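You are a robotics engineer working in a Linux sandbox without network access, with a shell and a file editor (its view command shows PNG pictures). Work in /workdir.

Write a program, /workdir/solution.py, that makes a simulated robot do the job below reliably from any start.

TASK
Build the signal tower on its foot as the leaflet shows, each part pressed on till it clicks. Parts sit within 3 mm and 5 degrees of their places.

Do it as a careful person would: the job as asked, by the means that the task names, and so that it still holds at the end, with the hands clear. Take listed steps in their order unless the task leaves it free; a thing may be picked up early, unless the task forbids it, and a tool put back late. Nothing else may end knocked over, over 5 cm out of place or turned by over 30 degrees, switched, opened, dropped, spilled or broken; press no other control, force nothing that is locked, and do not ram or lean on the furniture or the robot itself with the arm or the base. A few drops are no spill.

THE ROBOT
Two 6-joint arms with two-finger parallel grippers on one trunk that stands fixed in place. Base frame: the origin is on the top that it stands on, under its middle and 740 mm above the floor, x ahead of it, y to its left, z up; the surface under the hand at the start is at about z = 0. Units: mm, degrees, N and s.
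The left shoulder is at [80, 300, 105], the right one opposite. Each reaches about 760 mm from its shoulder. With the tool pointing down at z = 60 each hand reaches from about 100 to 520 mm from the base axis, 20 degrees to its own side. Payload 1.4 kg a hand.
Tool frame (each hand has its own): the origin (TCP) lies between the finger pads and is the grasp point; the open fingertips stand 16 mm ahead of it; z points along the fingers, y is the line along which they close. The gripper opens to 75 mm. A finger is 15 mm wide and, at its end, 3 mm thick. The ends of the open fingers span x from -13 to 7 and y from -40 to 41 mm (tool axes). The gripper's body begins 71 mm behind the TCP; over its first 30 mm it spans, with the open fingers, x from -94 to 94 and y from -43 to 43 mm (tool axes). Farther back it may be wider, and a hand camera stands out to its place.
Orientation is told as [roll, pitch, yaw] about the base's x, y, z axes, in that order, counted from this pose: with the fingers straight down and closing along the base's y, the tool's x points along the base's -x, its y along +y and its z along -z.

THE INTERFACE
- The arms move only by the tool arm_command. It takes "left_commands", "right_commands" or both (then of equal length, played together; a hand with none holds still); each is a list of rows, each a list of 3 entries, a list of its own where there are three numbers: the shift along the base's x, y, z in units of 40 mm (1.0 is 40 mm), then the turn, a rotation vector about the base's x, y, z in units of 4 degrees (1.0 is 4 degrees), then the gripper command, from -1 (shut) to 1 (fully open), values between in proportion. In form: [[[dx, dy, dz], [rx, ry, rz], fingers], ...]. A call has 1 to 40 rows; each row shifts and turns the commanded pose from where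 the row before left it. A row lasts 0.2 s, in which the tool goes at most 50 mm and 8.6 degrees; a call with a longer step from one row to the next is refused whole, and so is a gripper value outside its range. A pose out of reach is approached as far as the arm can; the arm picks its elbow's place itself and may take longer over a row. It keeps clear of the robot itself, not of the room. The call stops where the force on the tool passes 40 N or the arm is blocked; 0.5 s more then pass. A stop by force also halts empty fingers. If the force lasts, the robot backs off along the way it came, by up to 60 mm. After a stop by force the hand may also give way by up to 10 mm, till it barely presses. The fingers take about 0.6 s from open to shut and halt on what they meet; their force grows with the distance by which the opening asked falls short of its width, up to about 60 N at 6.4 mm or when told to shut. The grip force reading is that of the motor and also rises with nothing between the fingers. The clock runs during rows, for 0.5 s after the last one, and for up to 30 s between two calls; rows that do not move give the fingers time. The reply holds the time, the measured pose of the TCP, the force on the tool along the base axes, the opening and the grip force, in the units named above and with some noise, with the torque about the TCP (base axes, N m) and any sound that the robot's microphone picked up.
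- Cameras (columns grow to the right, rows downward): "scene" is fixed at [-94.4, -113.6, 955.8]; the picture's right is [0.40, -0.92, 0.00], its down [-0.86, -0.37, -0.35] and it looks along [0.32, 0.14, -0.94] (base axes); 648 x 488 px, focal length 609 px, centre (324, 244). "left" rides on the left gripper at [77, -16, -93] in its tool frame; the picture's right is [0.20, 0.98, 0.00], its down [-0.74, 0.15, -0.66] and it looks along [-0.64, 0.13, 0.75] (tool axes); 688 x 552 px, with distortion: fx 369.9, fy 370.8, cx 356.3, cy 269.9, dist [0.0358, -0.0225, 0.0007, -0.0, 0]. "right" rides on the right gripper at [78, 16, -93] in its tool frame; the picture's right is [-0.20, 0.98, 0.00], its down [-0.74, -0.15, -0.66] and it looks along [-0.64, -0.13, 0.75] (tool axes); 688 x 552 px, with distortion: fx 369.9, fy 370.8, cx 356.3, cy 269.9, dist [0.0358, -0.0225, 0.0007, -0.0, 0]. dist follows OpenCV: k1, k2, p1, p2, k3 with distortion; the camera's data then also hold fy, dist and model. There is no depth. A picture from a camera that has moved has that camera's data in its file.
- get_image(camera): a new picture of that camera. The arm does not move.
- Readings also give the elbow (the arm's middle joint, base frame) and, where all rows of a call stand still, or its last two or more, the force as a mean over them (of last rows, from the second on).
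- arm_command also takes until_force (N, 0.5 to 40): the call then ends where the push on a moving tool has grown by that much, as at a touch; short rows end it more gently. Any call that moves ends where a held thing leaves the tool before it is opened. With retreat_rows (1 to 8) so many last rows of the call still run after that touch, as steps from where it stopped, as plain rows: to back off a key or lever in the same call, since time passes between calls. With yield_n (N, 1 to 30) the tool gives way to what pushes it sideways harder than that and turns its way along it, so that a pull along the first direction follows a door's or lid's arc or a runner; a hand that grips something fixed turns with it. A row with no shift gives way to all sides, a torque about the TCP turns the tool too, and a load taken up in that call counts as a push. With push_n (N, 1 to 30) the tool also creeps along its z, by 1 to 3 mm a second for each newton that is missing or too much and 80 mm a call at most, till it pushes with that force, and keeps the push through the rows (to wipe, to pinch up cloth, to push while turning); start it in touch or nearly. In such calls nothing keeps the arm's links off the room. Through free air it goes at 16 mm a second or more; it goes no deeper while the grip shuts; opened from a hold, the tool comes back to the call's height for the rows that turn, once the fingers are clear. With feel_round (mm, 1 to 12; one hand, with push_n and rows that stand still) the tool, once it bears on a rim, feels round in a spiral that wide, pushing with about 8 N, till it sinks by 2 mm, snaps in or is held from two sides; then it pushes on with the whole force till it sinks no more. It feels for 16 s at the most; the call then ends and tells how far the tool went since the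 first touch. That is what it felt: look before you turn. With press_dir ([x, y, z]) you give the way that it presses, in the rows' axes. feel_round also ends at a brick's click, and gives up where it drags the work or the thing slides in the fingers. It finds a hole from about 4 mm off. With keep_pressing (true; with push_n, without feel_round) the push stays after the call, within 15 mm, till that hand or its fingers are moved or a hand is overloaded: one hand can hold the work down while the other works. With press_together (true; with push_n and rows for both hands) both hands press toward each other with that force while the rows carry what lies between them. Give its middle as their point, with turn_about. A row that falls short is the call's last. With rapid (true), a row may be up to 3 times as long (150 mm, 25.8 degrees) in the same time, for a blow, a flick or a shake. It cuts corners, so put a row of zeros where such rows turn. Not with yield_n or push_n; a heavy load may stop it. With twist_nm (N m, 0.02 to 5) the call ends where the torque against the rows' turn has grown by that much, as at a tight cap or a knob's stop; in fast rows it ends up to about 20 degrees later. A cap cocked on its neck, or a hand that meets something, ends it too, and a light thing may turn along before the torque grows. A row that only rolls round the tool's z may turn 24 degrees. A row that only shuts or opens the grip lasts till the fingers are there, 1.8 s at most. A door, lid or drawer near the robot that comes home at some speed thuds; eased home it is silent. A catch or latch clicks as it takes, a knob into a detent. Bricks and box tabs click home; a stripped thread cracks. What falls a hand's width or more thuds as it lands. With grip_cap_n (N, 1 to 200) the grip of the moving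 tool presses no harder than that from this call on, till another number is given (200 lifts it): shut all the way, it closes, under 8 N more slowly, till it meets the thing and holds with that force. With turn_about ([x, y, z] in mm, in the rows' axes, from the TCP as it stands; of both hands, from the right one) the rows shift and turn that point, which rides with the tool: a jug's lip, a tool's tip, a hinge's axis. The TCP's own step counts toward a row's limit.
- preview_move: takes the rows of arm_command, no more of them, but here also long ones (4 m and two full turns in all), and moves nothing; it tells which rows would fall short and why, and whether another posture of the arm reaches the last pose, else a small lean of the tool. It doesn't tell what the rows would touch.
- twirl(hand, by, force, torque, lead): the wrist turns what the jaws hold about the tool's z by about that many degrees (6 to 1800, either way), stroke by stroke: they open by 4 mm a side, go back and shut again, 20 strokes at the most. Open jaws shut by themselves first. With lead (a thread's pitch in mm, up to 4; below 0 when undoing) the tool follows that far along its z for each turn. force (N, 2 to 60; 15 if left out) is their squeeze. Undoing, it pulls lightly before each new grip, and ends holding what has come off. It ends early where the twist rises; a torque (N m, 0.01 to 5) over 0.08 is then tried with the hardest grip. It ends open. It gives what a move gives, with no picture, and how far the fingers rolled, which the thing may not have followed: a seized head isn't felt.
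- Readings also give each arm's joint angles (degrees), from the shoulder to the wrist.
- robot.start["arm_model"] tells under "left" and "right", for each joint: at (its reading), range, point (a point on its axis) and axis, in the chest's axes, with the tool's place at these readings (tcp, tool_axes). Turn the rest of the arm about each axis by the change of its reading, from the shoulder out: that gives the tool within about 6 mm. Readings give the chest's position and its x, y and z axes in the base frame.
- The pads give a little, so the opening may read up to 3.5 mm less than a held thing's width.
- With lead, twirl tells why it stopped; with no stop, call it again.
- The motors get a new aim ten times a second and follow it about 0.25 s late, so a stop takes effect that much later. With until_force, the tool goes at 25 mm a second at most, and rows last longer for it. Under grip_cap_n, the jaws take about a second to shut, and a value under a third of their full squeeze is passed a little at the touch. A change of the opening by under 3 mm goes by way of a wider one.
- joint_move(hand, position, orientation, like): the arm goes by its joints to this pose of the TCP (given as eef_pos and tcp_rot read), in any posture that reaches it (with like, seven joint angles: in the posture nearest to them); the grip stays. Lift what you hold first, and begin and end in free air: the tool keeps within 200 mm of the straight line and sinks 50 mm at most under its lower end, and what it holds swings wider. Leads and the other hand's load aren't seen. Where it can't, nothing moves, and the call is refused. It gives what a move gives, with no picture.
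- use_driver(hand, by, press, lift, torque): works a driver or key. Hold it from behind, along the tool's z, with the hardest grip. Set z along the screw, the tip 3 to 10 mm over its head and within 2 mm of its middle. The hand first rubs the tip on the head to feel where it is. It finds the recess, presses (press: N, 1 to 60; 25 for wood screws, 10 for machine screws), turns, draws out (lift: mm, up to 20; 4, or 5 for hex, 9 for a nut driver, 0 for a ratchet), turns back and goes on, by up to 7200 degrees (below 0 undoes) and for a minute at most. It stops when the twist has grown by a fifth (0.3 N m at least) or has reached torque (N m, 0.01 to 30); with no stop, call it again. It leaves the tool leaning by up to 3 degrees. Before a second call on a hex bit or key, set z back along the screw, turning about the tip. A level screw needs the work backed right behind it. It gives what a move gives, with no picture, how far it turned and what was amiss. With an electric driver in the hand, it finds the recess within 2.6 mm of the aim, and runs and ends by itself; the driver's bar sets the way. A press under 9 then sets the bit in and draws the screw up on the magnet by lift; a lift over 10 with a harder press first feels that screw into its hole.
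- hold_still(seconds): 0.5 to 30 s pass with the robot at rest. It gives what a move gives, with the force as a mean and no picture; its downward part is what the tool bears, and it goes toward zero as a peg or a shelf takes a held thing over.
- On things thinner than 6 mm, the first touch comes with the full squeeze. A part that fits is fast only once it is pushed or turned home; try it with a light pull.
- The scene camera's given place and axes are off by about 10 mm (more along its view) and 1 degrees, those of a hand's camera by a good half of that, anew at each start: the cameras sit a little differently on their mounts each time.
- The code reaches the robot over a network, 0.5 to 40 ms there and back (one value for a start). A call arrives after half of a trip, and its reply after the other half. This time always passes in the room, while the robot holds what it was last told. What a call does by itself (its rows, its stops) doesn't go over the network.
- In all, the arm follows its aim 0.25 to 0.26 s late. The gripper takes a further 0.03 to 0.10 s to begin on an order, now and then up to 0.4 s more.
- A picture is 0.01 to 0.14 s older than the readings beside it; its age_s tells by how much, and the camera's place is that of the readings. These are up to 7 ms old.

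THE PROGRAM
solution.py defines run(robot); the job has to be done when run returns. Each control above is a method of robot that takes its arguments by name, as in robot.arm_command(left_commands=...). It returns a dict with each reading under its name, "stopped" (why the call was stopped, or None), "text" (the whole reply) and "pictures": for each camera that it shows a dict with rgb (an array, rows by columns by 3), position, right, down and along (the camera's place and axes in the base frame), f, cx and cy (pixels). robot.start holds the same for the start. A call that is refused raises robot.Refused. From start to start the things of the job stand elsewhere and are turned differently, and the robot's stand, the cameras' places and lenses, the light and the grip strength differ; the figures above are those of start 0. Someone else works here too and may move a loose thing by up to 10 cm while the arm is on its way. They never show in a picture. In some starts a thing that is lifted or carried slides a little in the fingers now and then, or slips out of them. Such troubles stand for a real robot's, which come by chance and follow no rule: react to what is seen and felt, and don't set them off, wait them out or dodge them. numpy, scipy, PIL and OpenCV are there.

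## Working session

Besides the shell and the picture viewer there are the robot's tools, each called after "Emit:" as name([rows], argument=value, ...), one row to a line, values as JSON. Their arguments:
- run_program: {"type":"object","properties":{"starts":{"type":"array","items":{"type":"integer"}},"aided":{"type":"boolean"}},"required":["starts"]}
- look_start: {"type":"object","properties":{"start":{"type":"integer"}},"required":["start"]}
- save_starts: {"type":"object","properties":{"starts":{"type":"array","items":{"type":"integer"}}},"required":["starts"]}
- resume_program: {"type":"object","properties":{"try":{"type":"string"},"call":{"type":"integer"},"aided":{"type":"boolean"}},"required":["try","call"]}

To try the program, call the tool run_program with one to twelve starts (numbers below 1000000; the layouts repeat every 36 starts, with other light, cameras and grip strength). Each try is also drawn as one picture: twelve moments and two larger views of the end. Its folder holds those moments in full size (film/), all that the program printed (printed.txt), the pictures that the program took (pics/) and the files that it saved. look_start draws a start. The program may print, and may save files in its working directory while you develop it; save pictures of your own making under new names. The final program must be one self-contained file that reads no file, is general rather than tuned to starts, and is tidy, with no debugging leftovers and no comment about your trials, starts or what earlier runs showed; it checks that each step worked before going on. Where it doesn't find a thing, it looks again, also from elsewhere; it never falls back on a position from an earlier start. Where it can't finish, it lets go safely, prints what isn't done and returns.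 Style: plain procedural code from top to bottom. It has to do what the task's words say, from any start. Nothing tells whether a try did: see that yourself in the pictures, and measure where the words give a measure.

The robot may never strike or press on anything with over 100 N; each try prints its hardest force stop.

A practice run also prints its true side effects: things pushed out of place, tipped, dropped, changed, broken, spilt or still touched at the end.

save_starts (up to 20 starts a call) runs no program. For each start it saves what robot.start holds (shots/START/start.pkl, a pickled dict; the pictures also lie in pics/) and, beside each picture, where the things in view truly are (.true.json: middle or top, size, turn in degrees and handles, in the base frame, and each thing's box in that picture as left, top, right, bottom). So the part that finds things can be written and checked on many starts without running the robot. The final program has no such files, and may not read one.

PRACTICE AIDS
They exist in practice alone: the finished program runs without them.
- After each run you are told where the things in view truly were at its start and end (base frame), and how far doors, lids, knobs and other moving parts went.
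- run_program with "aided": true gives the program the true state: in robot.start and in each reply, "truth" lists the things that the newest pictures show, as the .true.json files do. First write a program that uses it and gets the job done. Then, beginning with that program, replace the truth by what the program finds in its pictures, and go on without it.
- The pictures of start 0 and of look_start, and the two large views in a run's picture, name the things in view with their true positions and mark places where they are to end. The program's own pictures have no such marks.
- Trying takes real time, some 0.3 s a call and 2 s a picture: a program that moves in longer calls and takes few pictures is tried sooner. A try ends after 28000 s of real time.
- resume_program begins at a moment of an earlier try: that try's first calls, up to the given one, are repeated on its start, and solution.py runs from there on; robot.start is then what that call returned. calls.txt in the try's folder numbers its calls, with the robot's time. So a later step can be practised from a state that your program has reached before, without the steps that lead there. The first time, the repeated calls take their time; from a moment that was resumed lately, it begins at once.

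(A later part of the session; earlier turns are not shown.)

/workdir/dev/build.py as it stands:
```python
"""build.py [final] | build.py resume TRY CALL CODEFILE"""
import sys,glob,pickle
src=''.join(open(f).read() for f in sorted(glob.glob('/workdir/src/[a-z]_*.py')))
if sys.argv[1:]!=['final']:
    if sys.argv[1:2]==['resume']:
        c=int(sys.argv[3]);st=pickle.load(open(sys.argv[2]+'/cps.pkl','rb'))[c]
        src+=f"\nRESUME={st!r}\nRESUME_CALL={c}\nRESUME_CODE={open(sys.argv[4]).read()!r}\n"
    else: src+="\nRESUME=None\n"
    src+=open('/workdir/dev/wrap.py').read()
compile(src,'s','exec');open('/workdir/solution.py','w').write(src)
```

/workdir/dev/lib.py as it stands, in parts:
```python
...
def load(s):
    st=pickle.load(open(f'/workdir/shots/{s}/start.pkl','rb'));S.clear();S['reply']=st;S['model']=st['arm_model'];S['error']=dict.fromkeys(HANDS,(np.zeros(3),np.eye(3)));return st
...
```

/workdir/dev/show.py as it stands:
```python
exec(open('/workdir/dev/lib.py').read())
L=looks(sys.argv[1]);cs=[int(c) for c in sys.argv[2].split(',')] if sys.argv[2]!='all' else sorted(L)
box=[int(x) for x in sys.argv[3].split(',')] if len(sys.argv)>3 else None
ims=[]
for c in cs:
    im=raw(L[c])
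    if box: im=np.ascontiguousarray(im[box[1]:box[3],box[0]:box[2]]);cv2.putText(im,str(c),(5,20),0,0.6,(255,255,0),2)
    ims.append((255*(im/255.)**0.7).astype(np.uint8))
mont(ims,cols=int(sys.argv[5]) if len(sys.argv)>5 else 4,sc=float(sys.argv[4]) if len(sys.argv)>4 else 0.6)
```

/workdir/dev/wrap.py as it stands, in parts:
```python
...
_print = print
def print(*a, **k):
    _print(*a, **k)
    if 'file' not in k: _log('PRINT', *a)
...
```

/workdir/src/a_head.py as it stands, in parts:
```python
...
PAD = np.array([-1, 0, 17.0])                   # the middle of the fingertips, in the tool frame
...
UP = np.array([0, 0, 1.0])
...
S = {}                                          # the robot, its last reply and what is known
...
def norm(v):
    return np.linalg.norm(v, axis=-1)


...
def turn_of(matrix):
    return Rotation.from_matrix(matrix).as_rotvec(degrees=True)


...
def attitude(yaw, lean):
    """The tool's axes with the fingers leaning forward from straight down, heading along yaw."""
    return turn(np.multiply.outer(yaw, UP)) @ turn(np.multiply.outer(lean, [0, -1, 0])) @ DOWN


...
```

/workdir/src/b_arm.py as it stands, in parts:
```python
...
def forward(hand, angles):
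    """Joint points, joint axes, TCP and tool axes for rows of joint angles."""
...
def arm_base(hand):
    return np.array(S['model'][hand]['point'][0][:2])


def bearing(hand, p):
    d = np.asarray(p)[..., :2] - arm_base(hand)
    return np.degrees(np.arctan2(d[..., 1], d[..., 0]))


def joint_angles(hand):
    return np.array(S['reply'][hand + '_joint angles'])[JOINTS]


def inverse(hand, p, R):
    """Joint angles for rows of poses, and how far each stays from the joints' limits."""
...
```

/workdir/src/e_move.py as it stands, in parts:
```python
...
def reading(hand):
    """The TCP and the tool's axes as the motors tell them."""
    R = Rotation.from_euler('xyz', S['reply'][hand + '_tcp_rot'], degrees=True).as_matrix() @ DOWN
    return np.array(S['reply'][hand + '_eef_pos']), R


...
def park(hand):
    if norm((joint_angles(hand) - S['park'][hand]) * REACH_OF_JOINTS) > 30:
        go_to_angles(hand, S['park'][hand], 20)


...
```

```bash
cd /workdir && grep -v "^\[[0-9]*\]   note\|locate" runs/039_start120/log.txt | awk -F'[][]' '$2>=61 && $2<=190' | uniq | cut -c1-250 | head -230
```

```text
[61]    pic right ('black ter', [230.0, -80.0, 41.0], 26.0, 0)
[61]   see_part green lamp [133.7,-245.0,0.0] err [-1.6,-2.2,2.1] bend [0.6,0.5,0.2]
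[62]    mv r 3 [0.8,0.4,-39.3] > [141.6,-244.5,21.4] [1.0,19.6,-8.2] F [-1.2,0.4,0.3] g 74.9
[63]    pic right ('black ter', [230.0, -80.0, 41.0], 26.0, 0)
[63]   see_part green lamp [133.8,-245.4,0.0] err [-1.6,-2.2,2.9] bend [0.5,0.4,0.2]
[63] GRASP right green lamp [133.8,-245.4,0.0]
[64]    mv r 1 [-1.3,0.7,-4.1] > [140.7,-243.8,19.2] [0.8,19.6,-8.0] F [-1.2,-5.2,11.1] g 74.6
[65]    mv r 1 [-0.3,-0.0,-1.3] > [140.5,-243.8,19.2] [0.7,19.7,-8.0] F [-1.0,-4.1,14.4] g 74.6
[65] PRINT something holds the right hand back
[65] BACK_OFF
[66]    mv r 3 [0.0,0.0,0.0] > [140.5,-243.7,19.2] [0.7,19.7,-8.0] F [-0.9,-3.8,14.0] g 74.6
[67]    mv r 6 [0.0,0.0,50.0] > [140.3,-243.2,65.5] [0.7,19.6,-7.9] F [0.0,-0.2,-2.1] g 74.9
[67] STEP built 1 snaps 1 pops 0
[67] SEARCH ['green lamp']
[68]    pic scene
[68] PICK left green lamp -104.8 40
[68] TRAVEL left [133.8,-245.4,68.0] -104.8 40
[68] PARK right
[69]    mv r 7 [129.7,-56.8,124.5] > [270.1,-299.1,189.4] [0.4,-20.0,-0.5] F [-0.2,1.3,-1.0] g 74.9
[70]    mv l 28 [-120.2,-610.3,-106.6] > [138.8,-239.3,83.3] [-2.2,-39.2,-103.6] F [0.7,-1.4,0.8] g 74.9
[71]    pic left ('black ter', [230.0, -80.0, 41.0], 26.0, 0)
[71]   see_part green lamp [137.4,-241.8,0.0] err [-0.0,6.1,-9.2] bend [-0.5,1.5,-0.5]
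[72]    mv l 1 [1.6,2.7,-13.7] > [137.9,-239.4,79.4] [-1.6,-41.1,-104.3] F [1.1,-2.8,5.2] g 74.9 left hand out of reach, approached as far as the arm can: row 1 (row 1: the arm would meet the robot's body; short by 7.0 mm and 1.0 degrees)
[72] PRINT [72] left hand out of reach, approached as far as the arm can: row 1 (row 1: the arm would meet the robot's body; short by 7.0 mm and 1.0 degrees)
[72] PRINT the left arm stopped: out of reach
[72] BACK_OFF
[73]    mv l 3 [0.0,0.0,0.0] > [137.8,-239.3,79.1] [-1.7,-41.1,-104.3] F [1.4,-2.0,5.4] g 74.9
[74]    mv l 6 [0.0,0.0,50.0] > [138.4,-237.8,124.9] [-1.7,-40.8,-104.4] F [-1.2,3.8,-2.2] g 74.9
[74] STEP built 1 snaps 1 pops 0
[74] SEARCH ['green lamp']
[75]    pic scene
[75] PICK right green lamp -8.0 -20
[75] TRAVEL right [137.4,-241.8,68.0] -8.0 -20
[75] PARK left
[76]    mv l 27 [118.9,609.6,65.1] > [258.9,374.7,190.7] [0.6,-20.0,19.8] F [1.8,0.4,1.2] g 74.9
[77]    mv r 7 [-126.9,59.3,-109.2] > [144.5,-240.9,81.8] [0.5,18.9,-7.2] F [-0.2,-1.1,0.9] g 74.9
[78]    pic right ('black ter', [230.0, -80.0, 41.0], 26.0, 0)
[78]   see_part green lamp [133.6,-244.8,0.0] err [-1.6,-2.2,1.8] bend [0.6,0.5,0.3]
[79]    mv r 1 [-4.5,-2.4,0.0] > [140.3,-243.0,81.3] [0.7,19.7,-8.3] F [2.2,1.3,-0.2] g 74.9
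[80]    mv r 2 [-0.3,-0.3,-18.8] > [137.5,-243.0,64.6] [0.6,19.8,-7.9] F [-0.3,-0.8,1.1] g 74.9
[81]    mv r 2 [1.8,-0.2,-1.5] > [139.6,-243.1,62.5] [0.6,19.9,-8.1] F [-0.2,1.5,0.1] g 74.9
[82]    pic right
[82]   see_part green lamp [133.6,-245.3,0.0] err [-1.6,-2.2,2.1] bend [0.7,0.5,0.3]
[83]    mv r 3 [0.5,-0.7,-39.4] > [140.5,-244.6,24.0] [1.1,19.5,-7.7] F [0.7,1.3,1.7] g 74.9
[84]    pic right
[84]   see_part green lamp [133.9,-245.1,0.0] err [-1.6,-2.2,2.6] bend [0.6,0.4,0.2]
[84] GRASP right green lamp [133.9,-245.1,0.0]
[85]    mv r 1 [-0.2,1.0,-6.4] > [140.0,-243.3,19.4] [0.7,19.8,-7.4] F [-0.4,-6.6,16.4] g 74.2
[85] PRINT something holds the right hand back
[85] BACK_OFF
[86]    mv r 3 [0.0,0.0,0.0] > [139.9,-243.3,19.4] [0.7,19.9,-7.4] F [-1.6,-5.9,15.2] g 74.6
[87]    mv r 6 [0.0,0.0,50.0] > [141.5,-243.2,64.9] [0.7,19.5,-7.3] F [1.3,0.7,-1.9] g 74.9
[87] STEP built 1 snaps 1 pops 0
[87] SEARCH ['green lamp']
[88]    pic scene
[88] PICK left green lamp -112.3 40
[88] TRAVEL left [133.9,-245.1,68.0] -112.3 40
[88] PARK right
[89]    mv r 7 [128.5,-56.8,125.1] > [268.4,-299.4,191.0] [0.0,-20.0,-0.3] F [0.9,0.4,-2.1] g 74.9
[90]    mv l 27 [-120.1,-615.1,-100.8] > [140.4,-243.0,90.8] [0.0,-41.0,-112.5] F [-1.3,5.5,-0.8] g 74.9
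[91]    pic left ('black ter', [230.0, -80.0, 41.0], 26.0, 0)
[91]   see_part green lamp [135.3,-242.3,0.0] err [-0.0,6.1,-9.4] bend [-0.1,1.8,-0.8]
[92]    mv l 1 [-0.7,5.4,0.0] > [139.3,-235.9,87.3] [0.1,-41.5,-113.2] F [1.3,-4.6,1.4] g 74.9
[93]    mv l 2 [0.4,-1.7,-17.5] > [137.8,-237.4,79.5] [0.1,-42.4,-113.6] F [1.1,-0.6,7.6] g 74.9 left hand out of reach, approached as far as the arm can: row 2 (row 2: the arm would meet the robot's body; short by 5.0 mm and 0.0 degrees)
[93] PRINT [93] left hand out of reach, approached as far as the arm can: row 2 (row 2: the arm would meet the robot's body; short by 5.0 mm and 0.0 degrees)
[93] PRINT the left arm stopped: out of reach
[93] BACK_OFF
[94]    mv l 3 [0.0,0.0,0.0] > [137.6,-237.3,79.3] [0.0,-42.5,-113.5] F [2.1,-0.6,5.6] g 74.9
[95]    mv l 6 [0.0,0.0,50.0] > [137.7,-238.9,127.9] [0.8,-42.6,-114.0] F [-0.3,2.6,-0.2] g 74.9
[95] STEP built 1 snaps 1 pops 0
[95] SEARCH ['green lamp']
[96]    pic scene
[96] PICK left green lamp -112.1 40
[96] TRAVEL left [135.3,-242.3,68.0] -112.1 40
[96] PARK right
[97]    mv l 2 [2.0,1.3,-38.1] > [140.1,-236.3,89.1] [0.5,-41.3,-113.2] F [1.6,-3.6,1.3] g 74.9
[98]    pic left
[98]   see_part green lamp [135.9,-241.7,0.0] err [-0.0,6.1,-9.2] bend [-0.1,1.8,-0.8]
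[99]    mv l 2 [0.2,-0.8,-19.5] > [139.5,-237.3,79.8] [0.4,-41.4,-113.2] F [-0.3,2.5,4.8] g 74.9 left hand out of reach, approached as far as the arm can: row 2 (row 2: the arm would meet the robot's body; short by 8.0 mm and 0.0 degrees)
[99] PRINT [99] left hand out of reach, approached as far as the arm can: row 2 (row 2: the arm would meet the robot's body; short by 8.0 mm and 0.0 degrees)
[99] PRINT the left arm stopped: out of reach
[99] BACK_OFF
[100]    mv l 3 [0.0,0.0,0.0] > [139.5,-237.3,79.8] [0.4,-41.4,-113.2] F [0.8,1.9,4.2] g 74.9
[101]    mv l 6 [0.0,0.0,50.0] > [140.1,-237.2,126.2] [0.7,-41.6,-113.5] F [0.7,1.3,-0.6] g 74.9
[101] STEP built 1 snaps 1 pops 0
[101] SEARCH ['green lamp']
[102]    pic scene
[102] PICK right green lamp -7.5 -20
[102] TRAVEL right [135.9,-241.7,68.0] -7.5 -20
[102] PARK left
[103]    mv l 27 [117.2,609.0,63.8] > [257.6,371.0,190.4] [0.1,-20.0,20.4] F [-0.9,0.8,-1.7] g 74.9
[104]    mv r 7 [-126.5,59.2,-110.3] > [143.6,-243.0,81.1] [0.5,19.0,-6.6] F [1.4,-0.9,1.1] g 74.9
[105]    pic right ('black ter', [230.0, -80.0, 41.0], 26.0, 0)
[105]   see_part green lamp [133.3,-244.8,0.0] err [-1.6,-2.2,1.7] bend [0.7,0.5,0.3]
[106]    mv r 2 [-3.8,-0.2,-18.5] > [138.1,-242.4,62.6] [0.8,19.9,-7.3] F [-0.1,-0.1,1.3] g 74.9
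[107]    pic right ('black ter', [230.0, -80.0, 41.0], 26.0, 0)
[107]   see_part green lamp [133.7,-245.0,0.0] err [-1.6,-2.2,2.1] bend [0.6,0.4,0.2]
[108]    mv r 3 [2.1,-0.9,-39.5] > [139.8,-242.8,23.0] [0.8,20.0,-7.7] F [-0.5,0.0,0.9] g 74.9
[109]    pic right
[109]   see_part green lamp [133.8,-245.2,0.0] err [-1.6,-2.2,2.4] bend [0.6,0.4,0.2]
[109] GRASP right green lamp [133.8,-245.2,0.0]
[110]    mv r 1 [0.4,-0.8,-5.2] > [140.1,-242.7,19.4] [0.9,19.7,-7.4] F [-0.1,-0.2,10.5] g 74.9
[111]    mv r 1 [0.1,-0.6,-1.1] > [140.1,-242.7,19.3] [1.0,19.8,-7.3] F [-0.1,-1.2,11.0] g 74.9
[112]    mv r 1 [0.1,-0.6,-1.1] > [139.9,-242.5,19.1] [1.2,19.8,-7.2] F [-0.1,-1.8,14.1] g 74.6
[112] PRINT something holds the right hand back
[112] BACK_OFF
[113]    mv r 3 [0.0,0.0,0.0] > [139.9,-242.4,19.1] [1.2,19.8,-7.2] F [-0.5,-2.4,14.6] g 74.6
[114]    mv r 6 [0.0,0.0,50.0] > [142.0,-244.0,63.8] [1.1,19.4,-7.2] F [1.0,0.8,-1.9] g 74.9
[114] STEP built 1 snaps 1 pops 0
[114] SEARCH ['green lamp']
[115]    pic scene
[115] PICK left green lamp -112.3 40
[115] TRAVEL left [133.8,-245.2,68.0] -112.3 40
[115] PARK right
[116]    mv r 7 [128.0,-56.0,126.2] > [269.5,-300.8,189.3] [-0.2,-19.8,0.0] F [1.5,0.8,-0.2] g 74.9
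[117]    mv l 27 [-119.1,-611.8,-100.9] > [136.8,-237.6,90.7] [0.6,-41.3,-112.8] F [-1.3,6.0,-0.8] g 74.9
[118]    pic left ('black ter', [230.0, -80.0, 41.0], 26.0, 0)
[118]   see_part green lamp [135.4,-241.7,0.0] err [-0.0,6.1,-9.1] bend [-0.2,1.8,-0.7]
[119]    mv l 2 [3.1,0.6,-21.2] > [138.4,-238.1,79.9] [-0.1,-42.1,-113.2] F [0.7,2.5,4.2] g 74.9 left hand out of reach, approached as far as the arm can: row 2 (row 2: the arm would meet the robot's body; short by 8.0 mm and 0.0 degrees)
[119] PRINT [119] left hand out of reach, approached as far as the arm can: row 2 (row 2: the arm would meet the robot's body; short by 8.0 mm and 0.0 degrees)
[119] PRINT the left arm stopped: out of reach
[119] BACK_OFF
[120]    mv l 3 [0.0,0.0,0.0] > [138.4,-238.1,79.9] [-0.1,-42.1,-113.2] F [1.5,0.6,3.5] g 74.9
[121]    mv l 6 [0.0,0.0,50.0] > [139.8,-240.0,126.5] [0.2,-42.3,-113.4] F [-1.7,5.6,-2.2] g 74.9
[121] STEP built 1 snaps 1 pops 0
[121] SEARCH ['green lamp']
[122]    pic scene
[122] PICK right green lamp -7.3 -20
[122] TRAVEL right [135.4,-241.7,68.0] -7.3 -20
[122] PARK left
[123]    mv l 27 [117.5,611.8,63.5] > [259.7,374.1,188.3] [0.3,-20.0,20.0] F [2.3,0.6,1.8] g 74.9
[124]    mv r 7 [-127.7,60.7,-107.9] > [142.2,-242.2,83.5] [0.6,18.9,-6.5] F [-0.6,-0.6,0.4] g 74.9
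[125]    pic right ('black ter', [230.0, -80.0, 41.0], 26.0, 0)
[125]   see_part green lamp [133.6,-244.8,0.0] err [-1.6,-2.2,1.6] bend [0.7,0.5,0.3]
[126]    mv r 2 [-2.1,-0.9,-20.8] > [138.6,-241.9,64.3] [0.6,20.1,-7.2] F [-0.7,0.1,1.4] g 74.9
[127]    pic right ('black ter', [230.0, -80.0, 41.0], 26.0, 0)
[127]   see_part green lamp [133.8,-244.6,0.0] err [-1.6,-2.2,2.0] bend [0.6,0.5,0.3]
[128]    mv r 3 [1.6,-1.1,-41.1] > [140.0,-241.7,21.7] [0.6,19.8,-7.3] F [0.0,-0.4,1.1] g 74.9
[129]    pic right
[129]   see_part green lamp [133.7,-244.7,0.0] err [-1.6,-2.2,2.8] bend [0.6,0.4,0.2]
[129] GRASP right green lamp [133.7,-244.7,0.0]
[130]    mv r 1 [0.1,-1.4,-4.3] > [139.7,-243.2,19.2] [0.9,19.6,-7.4] F [-0.3,0.0,8.9] g 74.9
[131]    mv r 1 [0.3,0.1,-1.3] > [139.4,-242.9,19.2] [1.2,20.0,-7.1] F [-2.5,-2.4,14.2] g 74.6
[131] PRINT something holds the right hand back
[131] BACK_OFF
[132]    mv r 3 [0.0,0.0,0.0] > [139.3,-242.8,19.2] [1.3,20.0,-7.1] F [-2.6,-2.3,14.0] g 74.6
[133]    mv r 6 [0.0,0.0,50.0] > [142.4,-243.3,64.5] [1.1,19.3,-7.1] F [1.5,1.3,0.0] g 74.9
[133] STEP built 1 snaps 1 pops 0
[133] SEARCH ['green lamp']
[134]    pic scene
[134] PICK left green lamp -112.3 40
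[134] TRAVEL left [133.7,-244.7,68.0] -112.3 40
[134] PARK right
[135]    mv r 7 [127.6,-56.7,125.5] > [268.3,-299.8,189.9] [0.2,-20.0,-0.4] F [-0.7,1.3,-1.5] g 74.9
[136]    mv l 27 [-120.4,-613.9,-98.0] > [137.7,-242.3,92.9] [0.7,-41.4,-113.2] F [-0.5,6.5,-2.2] g 74.9
[137]    pic left ('black ter', [230.0, -80.0, 41.0], 26.0, 0)
[137]   see_part green lamp [135.7,-241.5,0.0] err [-0.0,6.1,-9.5] bend [-0.2,1.7,-0.7]
[138]    mv l 1 [2.4,5.4,0.0] > [139.2,-236.5,89.2] [0.0,-41.6,-113.0] F [-0.8,0.0,-0.1] g 74.9
[139]    mv l 2 [0.9,-0.4,-19.3] > [137.2,-237.3,79.4] [-0.3,-42.3,-113.4] F [2.5,-2.4,7.5] g 74.9 left hand out of reach, approached as far as the arm can: row 2 (row 2: the arm would meet the robot's body; short by 4.0 mm and 0.0 degrees)
[139] PRINT [139] left hand out of reach, approached as far as the arm can: row 2 (row 2: the arm would meet the robot's body; short by 4.0 mm and 0.0 degrees)
[139] PRINT the left arm stopped: out of reach
[139] BACK_OFF
[140]    mv l 3 [0.0,0.0,0.0] > [137.2,-237.3,79.4] [-0.3,-42.4,-113.4] F [0.8,-1.2,6.1] g 74.9
[141]    mv l 6 [0.0,0.0,50.0] > [140.0,-237.1,125.9] [0.4,-42.3,-113.8] F [-1.8,6.3,-3.2] g 74.9
[141] STEP built 1 snaps 1 pops 0
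[141] SEARCH ['green lamp']
[142]    pic scene
[142] PICK right green lamp -7.3 -20
[142] TRAVEL right [135.7,-241.5,68.0] -7.3 -20
[142] PARK left
[143]    mv l 25 [117.3,608.9,64.1] > [257.4,372.9,190.0] [0.4,-19.8,20.0] F [2.0,0.5,1.8] g 74.9
[144]    mv r 7 [-126.4,60.0,-108.9] > [144.5,-239.9,82.5] [0.5,19.1,-6.6] F [0.3,1.3,1.2] g 74.9
[145]    pic right ('black ter', [230.0, -80.0, 41.0], 26.0, 0)
[145]   see_part green lamp [133.2,-245.2,0.0] err [-1.6,-2.2,1.7] bend [0.8,0.6,0.3]
[146]    mv r 1 [-4.8,-3.7,0.0] > [139.0,-242.1,82.1] [0.6,19.7,-7.2] F [1.9,2.0,0.0] g 74.9
[147]    mv r 2 [0.7,-1.5,-19.5] > [138.1,-244.3,63.6] [0.9,19.8,-6.9] F [2.0,0.6,0.4] g 74.9
[148]    pic right ('black ter', [230.0, -80.0, 41.0], 26.0, 0)
[148]   see_part green lamp [133.9,-245.1,0.0] err [-1.6,-2.2,1.9] bend [0.7,0.5,0.3]
[149]    mv r 3 [2.2,0.8,-40.3] > [140.5,-243.9,23.4] [1.0,19.6,-6.8] F [-0.9,1.0,1.2] g 74.9
[150]    pic right
[150]   see_part green lamp [134.1,-245.3,0.0] err [-1.6,-2.2,2.6] bend [0.6,0.5,0.2]
[150] GRASP right green lamp [134.1,-245.3,0.0]
[151]    mv r 1 [0.1,0.3,-5.8] > [140.3,-243.5,18.8] [1.1,19.4,-6.6] F [0.3,-1.3,7.1] g 74.9
[152]    mv r 3 [0.0,0.0,0.0] > [140.2,-239.5,19.0] [2.5,19.7,-6.2] F [0.7,1.4,8.9] g 48.0
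[153]    mv r 5 [0.0,0.0,68.0] > [140.6,-242.4,83.0] [1.1,19.1,-6.9] F [-0.6,1.0,-2.5] g 48.0
[154]    pic right ('black ter', [230.0, -80.0, 41.0], 26.0, 0)
[154]   held [-3.5,-0.1,22.2] [19.8,1.3]
[154] STEP built 1 snaps 1 pops 0
[154] MOUNT right -60.3
[154] TRAVEL right [232.6,-77.8,85.0] -60.3 -20.3
[154] PARK left
[155]    mv r 21 [96.1,162.6,15.7] > [237.3,-82.5,99.6] [0.4,19.7,-60.1] F [0.0,0.1,0.4] g 48.0
[156]    pic right ('black ter', [230.0, -80.0, 41.0], 26.0, 0) ('green lam', [238.0, -81.0, 98.0], 77.0, 3)
[156]   held [-3.4,-0.2,22.1] [19.9,1.6]
[156]   tower err [6.7,1.3,4.5] bend [2.1,-0.4,0.8] off [8.6,-0.3,32.2] tilt [2.6,2.5]
[157]    mv r 3 [-9.6,-0.6,-18.2] > [227.1,-82.9,80.7] [3.9,20.5,-59.0] F [2.9,0.6,0.8] g 48.0
[158]    pic right ('black ter', [230.0, -80.0, 41.0], 26.0, 0) ('green lam', [228.0, -82.0, 79.0], 60.0, 0)
[158]   held [-3.3,-0.2,22.0] [19.9,1.7]
[158]   tower err [5.8,-0.9,4.0] bend [1.6,0.4,0.6] off [-1.6,-1.6,12.9] tilt [0.1,-0.7]
[159]    mv r 1 [1.6,1.6,-5.4] > [228.9,-81.9,76.1] [4.1,20.5,-58.9] F [0.1,-1.7,1.3] g 48.0
[160]    mv r 1 [-0.1,0.4,-0.6] > [229.1,-81.3,75.0] [4.1,20.5,-58.9] F [0.2,-0.4,1.1] g 48.0
[161]    pic right ('black ter', [230.0, -80.0, 41.0], 26.0, 0) ('green lam', [230.0, -80.0, 73.0], 54.0, 0)
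[161]   held [-3.5,-0.3,22.2] [20.0,1.9]
[161]   tower err [5.6,-0.3,4.1] bend [1.7,0.0,0.6] off [0.3,0.3,7.1] tilt [-0.1,-0.3]
[162]    mv r 3 [0.0,0.0,0.0] > [228.6,-81.0,74.5] [4.2,20.5,-58.7] F [0.4,0.2,0.1] g 66.2
[162] STEP built 2 snaps 1 pops 0
[162] FASTEN right
[162] SEE_TOP right 0
[163]    mv r 5 [2.3,-4.3,34.3] > [231.5,-84.9,107.3] [4.2,20.5,-59.0] F [0.6,0.0,-1.0] g 66.2
[164]    mv r 3 [0.0,0.0,0.0] > [231.2,-85.2,108.8] [4.2,20.6,-59.1] F [-0.2,0.4,-0.2] g 0.0
[165]    pic right ('black ter', [230.0, -80.0, 41.0], 26.0, 0) ('green lam', [230.0, -80.0, 70.0], 51.0, 0)
[165]   tower err [5.0,0.8,4.7] bend [1.9,0.1,0.7] 
[165] PRINT the green lamp does not sit right
[166]    mv r 3 [0.0,0.0,0.0] > [230.6,-84.4,109.3] [4.2,20.6,-58.9] F [-1.1,-0.6,-1.2] g 66.6
[166] GRASP right green lamp [232.8,-77.3,54.7]
[167]    mv r 5 [-0.8,1.5,-39.1] > [229.5,-82.3,72.6] [4.2,20.6,-58.7] F [-0.2,-0.4,0.4] g 66.6
[168]    mv r 2 [0.2,-0.4,-1.7] > [229.6,-82.8,70.2] [4.1,20.6,-58.8] F [-0.5,-0.3,1.5] g 66.6
[169]    mv r 3 [0.0,0.0,0.0] > [229.9,-82.9,69.3] [4.1,20.9,-59.0] F [0.0,-0.3,-0.4] g 48.3
[170]    mv r 9 [0.0,0.0,25.0] > [230.7,-82.7,94.2] [4.3,20.9,-58.9] F [0.7,-0.2,-1.5] g 48.3
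[170] STEP built 1 snaps 1 pops 0
[170] MOUNT right -52.8
[170] TRAVEL right [232.6,-77.8,85.0] -52.8 -20.7
[170] PARK left
[171]    mv r 2 [-0.0,0.0,2.4] > [230.6,-82.7,97.7] [2.1,20.7,-52.6] F [-2.7,-0.9,-1.6] g 48.3
[172]    pic right ('black ter', [230.0, -80.0, 41.0], 26.0, 0) ('green lam', [231.0, -80.0, 99.0], 79.0, 2)
[172]   held [-1.3,-0.3,20.1] [20.3,2.0]
[172]   tower err [5.7,0.7,5.1] bend [1.5,-0.0,0.6] off [0.1,0.4,33.6] tilt [1.3,1.0]
[173]    mv r 3 [-0.5,-0.8,-19.6] > [229.8,-83.8,77.7] [3.2,20.5,-52.1] F [1.4,1.1,-0.5] g 48.3
[174]    pic right ('black ter', [230.0, -80.0, 41.0], 26.0, 0) ('green lam', [229.0, -81.0, 79.0], 59.0, 1)
[174]   held [-1.2,-0.2,19.9] [20.2,2.0]
```

```bash
cd /workdir && grep "^\[16[5]\]" runs/039_start120/log.txt; python3 dev/show.py 039_start120 55,63,71,165 0,0,688,552 1 2
```

```text
[165]    pic right ('black ter', [230.0, -80.0, 41.0], 26.0, 0) ('green lam', [230.0, -80.0, 70.0], 51.0, 0)
[165]   locate (12, 6.0) share 0.81 10.7 d [1.0,-0.7,3.1] tilt [-0.1,0.0]
[165]   locate (8, 1.5) share 0.34 3.9 d [0.5,-0.8,-0.7] tilt [-0.0,-0.0]
[165]   locate (20.0, 6) share 0.88 8.7 d [0.8,-1.1,-0.6] tilt [-0.2,-0.1]
[165]   tower err [5.0,0.8,4.7] bend [1.9,0.1,0.7] 
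[165]   tower err [5.0,0.8,4.7] bend [1.9,0.1,0.7] 
[165] PRINT the green lamp does not sit right
```

View /workdir/dev/v.png

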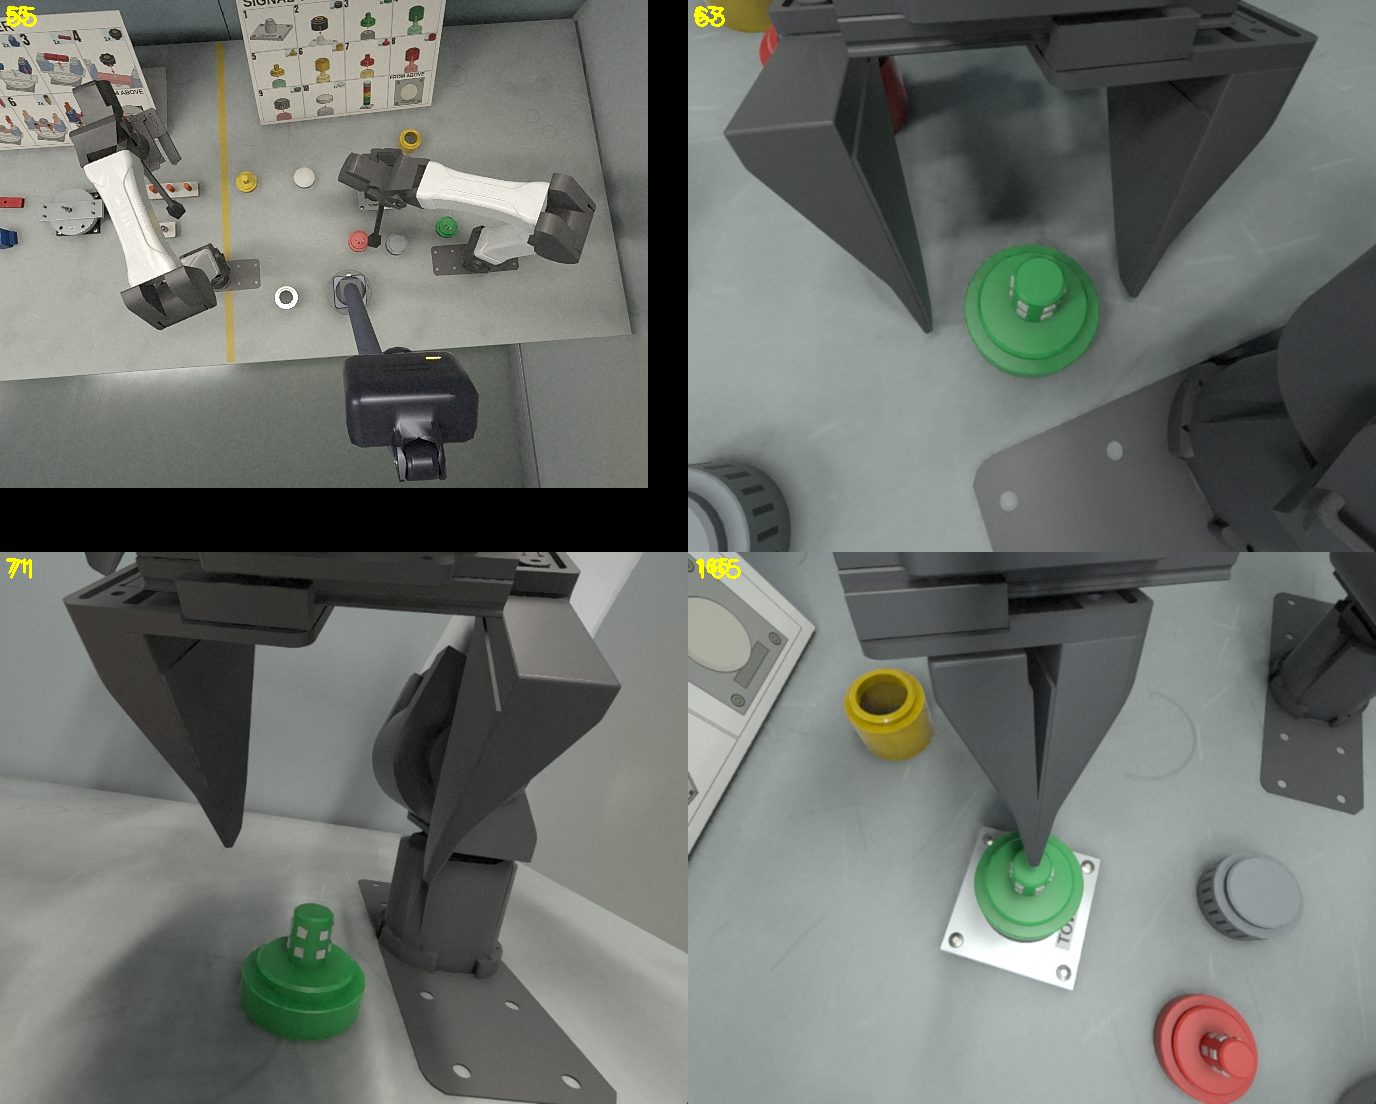

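```bash
cd /workdir && for r in runs/039_*; do echo == $r; grep -h "PRINT" $r/log.txt | grep -v "sit right" | cut -c1-190 | awk '{k=$0; sub(/^\[[0-9]+\] /,"",k); print}' | head -24; done | grep -v "^\[.*\] PRINT the .* arm stopped" | sed 's/approached as far as the arm can//' | awk '/start120/{skip=1} /start125/{skip=0} !skip'
```

```text
== runs/039_start112
== runs/039_start125
[268] PRINT [268] heard: pop
== runs/039_start126
[70] PRINT [70] left hand out of reach, : row 2 (row 2: the arm would meet the robot's body; short by 7.0 mm and 0.0 degrees)
[74] PRINT the right arm has no clear way
[81] PRINT [81] left hand out of reach, : row 2 (row 2: the arm would meet the robot's body; short by 3.0 mm and 0.0 degrees)
[85] PRINT the right arm has no clear way
[93] PRINT [93] left hand out of reach, : row 2 (row 2: the arm would meet the robot's body; short by 4.0 mm and 0.0 degrees)
[104] PRINT something holds the right hand back
[107] PRINT the right arm has no clear way
[143] PRINT the green lens is not where it was
[149] PRINT the green lens has been moved
[235] PRINT [235] heard: snap, pop
[366] PRINT the right arm has no clear way
== runs/039_start133
[78] PRINT the green lens is not where it was
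== runs/039_start138
[281] PRINT [281] heard: snap, pop
== runs/039_start143
[15] PRINT the yellow lamp is not where it was
[17] PRINT [17] left hand out of reach, : row 6 (row 6: joint 4 at its end (1 is at the shoulder); short by 10.0 mm and 0.0 degrees)
[180] PRINT the red lamp is not where it was
[325] PRINT [325] heard: snap, pop
== runs/039_start146
[303] PRINT [303] heard: snap, pop, pop, pop
[305] PRINT the right arm has no clear way
[307] PRINT [307] right hand out of reach, : row 4 (row 4: joint 4 at its end (1 is at the shoulder); short by 7.0 mm and 0.0 degrees)
== runs/039_start151
[305] PRINT [305] heard: pop
== runs/039_start159
[16] PRINT [16] right hand out of reach, : row 1 (row 1: the arm would meet the robot's body; short by 4.0 mm and 0.0 degrees)
[18] PRINT [18] right hand out of reach, : row 2 (row 2: the arm would meet the other arm; short by 3.0 mm and 0.0 degrees)
[83] PRINT the green lamp is not where it was
[282] PRINT [282] heard: pop
== runs/039_start164
[217] PRINT [217] heard: snap, pop
[318] PRINT the right arm has no clear way
== runs/039_start177
[104] PRINT the yellow lamp is not where it was
[275] PRINT [275] right hand out of reach, : row 2 (row 2: the arm would meet the robot's body; short by 8.0 mm and 0.0 degrees)
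```

```bash
cd /workdir && cat > dev/lg <<'E'
#!/bin/bash
# lg RUN from to
grep -v "^\[[0-9]*\]   note${4:+\|$4}" runs/$1*/log.txt | awk -F'[][]' -v a=$2 -v b=$3 '$2>=a && $2<=b' | uniq | cut -c1-${W:-210}
E
chmod +x dev/lg; dev/lg 039_start126 66 110 'locate\|pic\|SEARCH\|BACK'; echo; dev/lg 039_start159 12 19 ; echo; dev/lg 039_start177 270 277
```

```text
[66]   see_part green lamp [-22.4,-169.3,0.0] err [-2.6,11.7,-9.7] bend [0.4,0.9,-0.3]
[67]    mv l 1 [-4.9,-6.1,0.0] > [-11.0,-174.9,84.7] [0.6,-35.6,-144.9] F [0.4,4.6,-1.3] g 75.0
[68]    mv l 1 [-0.2,-0.0,-13.7] > [-10.2,-176.6,72.3] [0.7,-35.7,-145.0] F [0.3,1.5,1.6] g 75.0
[69]   see_part green lamp [-23.2,-169.3,0.0] err [-2.6,11.7,-10.1] bend [0.4,0.9,-0.4]
[70]    mv l 3 [-1.8,1.7,-38.7] > [-12.5,-176.2,53.1] [0.6,-36.1,-145.1] F [-0.1,-1.8,0.9] g 75.0 left hand out of reach, approached as far as the arm can: row 2 (row 2: the arm would meet the robot's body; sho
[70] PRINT [70] left hand out of reach, approached as far as the arm can: row 2 (row 2: the arm would meet the robot's body; short by 7.0 mm and 0.0 degrees)
[70] PRINT the left arm stopped: out of reach
[71]    mv l 3 [0.0,0.0,0.0] > [-12.7,-176.1,52.9] [0.5,-36.1,-145.1] F [-0.3,-1.2,0.8] g 75.0
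[72]    mv l 6 [0.0,0.0,50.0] > [-12.0,-176.2,98.7] [0.5,-36.1,-145.1] F [-0.4,0.0,-1.6] g 75.0
[72] STEP built 1 snaps 1 pops 0
[73] PICK right green lamp 32.5 25
[73] TRAVEL right [-23.2,-169.3,68.0] 32.5 25
[73] PARK left
[74]    mv l 30 [269.3,548.0,91.3] > [259.8,373.3,192.5] [-0.1,-20.3,19.8] F [0.7,0.2,1.2] g 75.0
[74] PRINT the right arm has no clear way
[75]    mv l 3 [0.0,0.0,0.0] > [259.7,373.4,192.5] [-0.1,-20.3,19.8] F [0.5,-0.4,1.0] g 75.0
[75] STEP built 1 snaps 1 pops 0
[76] PICK left green lamp -144.5 25
[76] TRAVEL left [-17.8,-165.9,68.0] -144.5 25
[76] PARK right
[77]    mv l 30 [-268.2,-546.3,-99.4] > [-11.0,-173.4,94.1] [0.7,-25.5,-144.3] F [0.6,4.4,-1.6] g 75.0
[78]   see_part green lamp [-21.2,-168.4,0.0] err [-2.6,11.7,-10.2] bend [0.5,0.7,-0.4]
[79]    mv l 2 [-0.9,-2.0,-21.0] > [-12.7,-175.5,72.4] [0.6,-25.9,-145.1] F [-0.3,-4.7,-0.1] g 75.0
[80]   see_part green lamp [-22.0,-169.1,0.0] err [-2.6,11.7,-11.0] bend [0.6,0.8,-0.4]
[81]    mv l 3 [-0.1,-0.6,-37.1] > [-12.2,-176.0,51.8] [0.8,-25.9,-145.2] F [0.2,5.6,-0.6] g 75.0 left hand out of reach, approached as far as the arm can: row 2 (row 2: the arm would meet the robot's body; sho
[81] PRINT [81] left hand out of reach, approached as far as the arm can: row 2 (row 2: the arm would meet the robot's body; short by 3.0 mm and 0.0 degrees)
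[81] PRINT the left arm stopped: out of reach
[82]    mv l 3 [0.0,0.0,0.0] > [-12.2,-176.0,51.3] [0.7,-25.9,-145.2] F [0.5,3.3,-0.9] g 75.0
[83]    mv l 6 [0.0,0.0,50.0] > [-12.4,-177.5,101.0] [1.0,-26.1,-145.4] F [0.2,6.1,-1.8] g 75.0
[83] STEP built 1 snaps 1 pops 0
[84] PICK right green lamp 47.1 35
[84] TRAVEL right [-22.0,-169.1,68.0] 47.1 35
[84] PARK left
[85]    mv l 31 [269.7,549.3,89.0] > [258.2,371.7,190.2] [-0.5,-19.9,20.0] F [0.5,-0.1,0.9] g 75.0
[85] PRINT the right arm has no clear way
[86]    mv l 3 [0.0,0.0,0.0] > [258.2,371.6,190.1] [-0.5,-19.9,20.0] F [1.7,0.4,0.4] g 75.0
[86] STEP built 1 snaps 1 pops 0
[87] PICK left green lamp -144.5 35
[87] TRAVEL left [-17.7,-165.9,68.0] -144.5 35
[87] PARK right
[88]    mv l 30 [-264.7,-543.1,-97.7] > [-6.0,-170.2,91.9] [0.9,-35.6,-144.3] F [0.7,5.4,-1.3] g 75.0
[89]   see_part green lamp [-22.3,-169.5,0.0] err [-2.6,11.7,-10.0] bend [0.4,0.9,-0.3]
[90]    mv l 1 [-5.0,-4.9,0.0] > [-10.3,-175.0,91.6] [1.0,-35.9,-145.0] F [0.1,4.7,-1.0] g 75.0
[91]    mv l 2 [-0.7,-0.1,-20.2] > [-11.6,-175.2,72.7] [0.8,-35.8,-145.0] F [0.6,-2.6,1.4] g 75.0
[92]   see_part green lamp [-24.2,-168.8,0.0] err [-2.6,11.7,-10.3] bend [0.5,0.8,-0.3]
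[93]    mv l 3 [-1.4,0.8,-38.9] > [-13.0,-174.3,50.8] [0.8,-35.9,-145.1] F [-0.4,1.8,2.1] g 75.0 left hand out of reach, approached as far as the arm can: row 2 (row 2: the arm would meet the robot's body; shor
[93] PRINT [93] left hand out of reach, approached as far as the arm can: row 2 (row 2: the arm would meet the robot's body; short by 4.0 mm and 0.0 degrees)
[93] PRINT the left arm stopped: out of reach
[94]    mv l 3 [0.0,0.0,0.0] > [-13.1,-174.5,50.5] [0.7,-35.9,-145.1] F [-0.4,4.1,0.3] g 75.0
[95]    mv l 6 [0.0,0.0,50.0] > [-13.8,-175.5,97.0] [0.8,-35.9,-145.3] F [0.1,0.7,-1.9] g 75.0
[95] STEP built 1 snaps 1 pops 0
[96] PICK right green lamp 212.7 25
[96] TRAVEL right [-24.2,-168.8,68.0] 212.7 25
[96] PARK left
[97]    mv l 30 [271.1,547.3,93.0] > [258.0,372.4,192.3] [-0.4,-20.5,19.8] F [1.3,1.0,1.6] g 75.0
[98]    mv r 36 [-290.8,144.7,-112.8] > [-20.6,-153.2,79.2] [0.6,-26.6,-147.4] F [-0.1,1.3,0.6] g 75.0
[99]   see_part green lamp [-33.6,-174.3,0.0] err [3.2,-9.7,-4.2] bend [-3.1,-0.3,1.7]
[100]    mv r 2 [-9.4,-7.0,0.0] > [-30.0,-160.6,78.4] [-3.9,-24.9,-145.1] F [0.0,1.7,1.1] g 75.0
[101]    mv r 1 [-0.0,0.4,-11.3] > [-30.5,-161.3,67.4] [-3.9,-24.9,-145.1] F [1.3,0.8,1.3] g 75.0
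[102]   see_part green lamp [-34.8,-173.4,0.0] err [3.2,-9.7,-5.0] bend [-3.4,-0.3,1.8]
[103]    mv r 3 [-0.8,2.0,-38.1] > [-36.6,-156.4,31.8] [-5.7,-25.4,-145.5] F [-2.5,1.6,6.2] g 74.7
[104]    mv r 4 [3.7,-2.0,-1.8] > [-35.7,-156.8,31.0] [-6.1,-25.7,-145.7] F [-4.2,4.3,12.4] g 74.4
[104] PRINT something holds the right hand back
[105]    mv r 3 [0.0,0.0,0.0] > [-35.8,-156.8,31.0] [-6.2,-25.7,-145.7] F [-5.3,3.9,11.3] g 74.4
[106]    mv r 6 [0.0,0.0,50.0] > [-28.6,-161.3,76.3] [-4.1,-24.8,-145.8] F [-0.5,-0.1,-0.9] g 75.0
[106] STEP built 1 snaps 1 pops 0
[107] PICK right green lamp 81.8 10
[107] TRAVEL right [-34.8,-173.4,68.0] 81.8 10
[107] PARK left
[107] PRINT the right arm has no clear way
[108]    mv r 3 [0.0,0.0,0.0] > [-28.6,-161.0,76.5] [-4.1,-24.8,-145.8] F [0.6,-0.3,-1.8] g 75.0
[109]    mv r 6 [0.0,0.0,50.0] > [-29.0,-159.9,126.4] [-4.3,-24.7,-145.6] F [1.8,-0.7,-2.1] g 75.0
[109] STEP built 1 snaps 1 pops 0
[110] PICK right green lamp 51.8 10
[110] TRAVEL right [-34.8,-173.4,68.0] 51.8 10
[110] PARK left

[12]    pic scene
[12] PICK right white cap 110.4 40
[12] TRAVEL right [155.2,261.6,68.0] 110.4 40
[12] PARK left
[13]    mv r 12 [-123.7,294.1,-22.6] > [157.8,255.2,84.0] [3.2,-41.2,109.1] F [-2.4,-5.7,-1.1] g 75.0
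[14]    pic right
[14]   locate (36, 6) share 0.93 7.2 d [-12.7,-2.1,11.6] tilt [0.5,-3.4]
[14]   see_part white cap [143.0,255.4,0.0] err [3.5,-5.9,-14.9] bend [2.2,4.5,-0.2]
[15]    mv r 2 [-14.2,-4.9,0.0] > [145.2,251.9,81.4] [2.2,-44.3,110.6] F [1.2,5.8,1.2] g 75.0
[16]    mv r 2 [-1.6,-1.6,-27.1] > [144.1,252.3,72.2] [2.1,-44.5,110.8] F [1.3,2.9,1.7] g 75.0 right hand out of reach, approached as far as the arm can: row 1 (row 1: the arm would meet the robot's body; short
[16] PRINT [16] right hand out of reach, approached as far as the arm can: row 1 (row 1: the arm would meet the robot's body; short by 4.0 mm and 0.0 degrees)
[16] PRINT the right arm stopped: out of reach
[16] BACK_OFF
[17]    mv r 3 [0.0,0.0,0.0] > [144.0,252.3,72.2] [2.1,-44.4,110.8] F [1.1,2.8,0.4] g 75.0
[18]    mv r 6 [0.0,0.0,50.0] > [143.1,252.9,83.3] [2.3,-44.6,110.5] F [1.3,2.2,-0.8] g 75.0 right hand out of reach, approached as far as the arm can: row 2 (row 2: the arm would meet the other arm; short by 3
[18] PRINT [18] right hand out of reach, approached as far as the arm can: row 2 (row 2: the arm would meet the other arm; short by 3.0 mm and 0.0 degrees)
[18] STEP built 0 snaps 0 pops 0
[18] SEARCH ['black base']
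[19]    pic scene
[19] PICK right black base 63.8 20
[19] TRAVEL right [254.3,94.6,68.0] 63.8 20
[19] PARK left

[270]    pic right ('red lens', [230.0, -30.0, 169.0], 151.0, 0) ('grey buzz', [230.0, -30.0, 196.0], 183.0, 0)
[270]   locate (36, 6) share 0.96 8.1 d [-5.7,6.2,4.1] tilt [-0.1,-1.7]
[270]   see_part white cap [106.7,179.1,0.0] err [0.5,-3.3,-7.6] bend [1.5,2.4,-0.1]
[271]    mv r 1 [-5.6,5.3,0.0] > [108.3,173.2,84.4] [1.8,-32.2,98.7] F [0.7,3.4,0.8] g 74.9
[272]    mv r 3 [-0.8,-0.1,-35.6] > [107.2,173.3,51.7] [1.5,-32.9,98.8] F [-0.4,1.2,0.8] g 74.9
[273]    mv r 2 [0.2,-0.1,-2.0] > [106.4,172.7,47.8] [1.3,-32.7,98.9] F [0.3,2.8,0.3] g 74.9
[274]    pic right ('red lens', [230.0, -30.0, 169.0], 151.0, 0) ('grey buzz', [230.0, -30.0, 196.0], 183.0, 0)
[274]   locate (6, 2) share 0.92 7.2 d [-1.3,1.2,1.1] tilt [0.0,-0.3]
[274]   see_part white cap [105.4,180.0,0.0] err [0.5,-3.3,-8.6] bend [1.4,2.7,-0.1]
[275]    mv r 2 [-0.1,1.4,-15.7] > [106.7,174.9,42.9] [1.2,-33.0,99.0] F [0.3,-0.8,1.0] g 74.9 right hand out of reach, approached as far as the arm can: row 2 (row 2: the arm would meet the robot's body; short
[275] PRINT [275] right hand out of reach, approached as far as the arm can: row 2 (row 2: the arm would meet the robot's body; short by 8.0 mm and 0.0 degrees)
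[275] PRINT the right arm stopped: out of reach
[275] BACK_OFF
[276]    mv r 3 [0.0,0.0,0.0] > [106.7,174.9,42.8] [1.2,-33.0,99.0] F [1.8,0.0,1.5] g 74.9
[277]    mv r 6 [0.0,0.0,50.0] > [107.1,175.7,89.0] [1.2,-33.1,99.0] F [0.2,-2.6,-1.8] g 74.9
[277] STEP built 8 snaps 8 pops 0
[277] SEARCH ['white cap']
```

```bash
cd /workdir && cat > dev/r20.py <<'E'
import random
rng=np.random.default_rng(1)
hand='right'
park('left');park('right')
out=[]
p0,R0=reading(hand)
t0=time.time()
n=0
while n<700 and time.time()-t0<500:
    place=np.array([rng.uniform(-120,230),rng.uniform(-420,330),0.])
    if norm(place[:2]-arm_base(hand))<60: continue
    lean=rng.choice([-20,-10,0,10,20,25,30,35,40]);yaw=bearing(hand,place)+rng.uniform(-90,90)
    R=attitude(yaw,lean)
    hs=np.arange(200,-1,-10.)
    ang,sl=inverse(hand,place+hs[:,None]*UP-R@PAD,np.tile(R,(len(hs),1,1)))
    ok=np.flatnonzero(sl>2)
    if len(ok)<8 or (np.diff(ok)>1).any(): continue
    a=np.linspace(joint_angles(hand),ang[ok[0]],13)
    mid=np.sin(np.linspace(0,np.pi,13))[:,None]*np.array([0,-15,25,0,0,0])*0
    _,_,p,Rr=forward(hand,np.vstack([a+mid,ang[ok[1:]]]))
    p=p-S['error'][hand][0];Rr=Rr@S['error'][hand][1].T
    p[0],Rr[0]=p0,R0
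    rows=[[(s/40).tolist(),(w/4).tolist(),1] for s,w in zip(np.diff(p,axis=0),turn_of(Rr[1:]@Rr[:-1].transpose(0,2,1)))]
    try: r=S['robot'].r.preview_move(right_commands=rows)
    except S['robot'].Refused as e:
        _print('ref',e);n+=20;continue
    n+=1
    out.append(dict(p=p,R=Rr,text=r['text'],ang=np.vstack([a,ang[ok[1:]]])))
    if n<8:_print(len(rows),r['text'][:700])
pickle.dump((out,S['reply']['left_joint angles']),open('probe.pkl','wb'))
_print(n)
E
python3 - <<'E'
import pickle
print(sorted(pickle.load(open('/workdir/runs/039_start120/cps.pkl','rb')))[:8])
E
python3 dev/build.py resume runs/039_start120 5 dev/r20.py
```

```text
[0, 2, 3, 5, 7, 10, 12, 16]
```

Emit:
resume_program(try="039_start120", call=5)

```text
start 120: the program ran to its end; ended at 19 s after 700 calls; force stops 0; side effects: none; picture: runs/040_start120/film.png
truly, at the start (base frame, mm): black terminal base middle [185.0, 224.0, 15.0], turned -148.0 degrees; green lamp unit middle [137.0, -241.0, 19.0], turned 2.0 degrees; green lens middle [-1.0, 141.0, 19.0], turned 143.0 degrees; yellow lamp unit middle [279.0, 221.0, 19.0], turned -100.0 degrees; yellow lens middle [350.0, -174.0, 19.0], turned 56.0 degrees; red lamp unit middle [118.0, -34.0, 19.0], turned 70.0 degrees; red lens middle [261.0, -203.0, 19.0], turned -89.0 degrees; grey buzzer middle [104.0, -120.0, 14.0], turned 159.0 degrees; white top cap middle [280.0, 83.0, 9.0], turned -134.0 degrees; brass air fitting middle [175.0, 412.0, 20.0], turned -90.0 degrees; brass air fitting middle [175.0, 458.0, 20.0], turned -90.0 degrees; leaflet middle [528.0, -24.0, 133.0], turned -87.0 degrees; leaflet middle [499.0, 620.0, 133.0], turned -90.0 degrees
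truly, at the end (base frame, mm): black terminal base middle [185.0, 224.0, 15.0], turned -148.0 degrees; green lamp unit middle [137.0, -241.0, 19.0], turned 2.0 degrees; green lens middle [-1.0, 141.0, 19.0], turned 143.0 degrees; yellow lamp unit middle [279.0, 221.0, 19.0], turned -100.0 degrees; yellow lens middle [350.0, -174.0, 19.0], turned 56.0 degrees; red lamp unit middle [118.0, -34.0, 19.0], turned 70.0 degrees; red lens middle [261.0, -203.0, 19.0], turned -89.0 degrees; grey buzzer middle [104.0, -120.0, 14.0], turned 159.0 degrees; white top cap middle [280.0, 83.0, 9.0], turned -134.0 degrees; orange finger pin middle [270.0, 355.0, 24.0], turned -90.0 degrees; orange finger pin middle [270.0, 395.0, 24.0], turned -90.0 degrees; orange finger pin middle [270.0, 435.0, 24.0], turned -90.0 degrees; brass air fitting middle [175.0, 412.0, 20.0], turned -90.0 degrees; leaflet middle [499.0, 620.0, 133.0], turned -90.0 degrees; leaflet middle [528.0, -24.0, 133.0], turned -87.0 degrees
25 right hand would fall short: row 11, 12, 13, 14, 15, 16, 17, 18, 19, 20, 21, 22, 23, 24, 25 (row 11: the arm would meet the robot's body; short by 26.0 mm and 11.0 degrees; no clear posture reaches the last pose from here; it does with the tool turned by [15.0, -3.0, 3.0] degrees about the base axes)
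19 right hand would fall short: row 11, 12, 13, 14, 15, 16, 17, 18, 19 (row 11: the arm would meet the robot's body; short by 31.0 mm and 8.0 degrees; no clear posture reaches the last pose from here)
22 right hand would fall short: row 12, 13, 14, 15, 16, 17, 18, 19, 20, 21, 22 (row 12: the arm would meet the robot's body; short by 5.0 mm and 4.0 degrees; no clear posture reaches the last pose from here)
32 every row is in reach
23 every row is in reach
26 right hand would fall short: row 11, 12, 13, 14, 15, 16, 17, 18, 19, 20, 21, 22, 23, 24, 25, 26 (row 11: the arm would meet the robot's body; short by 43.0 mm and 16.0 degrees; no clear posture reaches the last pose from here)
32 every row is in reach
700
END built 0 snaps 0 pops 0 calls 5 pics 0 real 315 cpu 9
```

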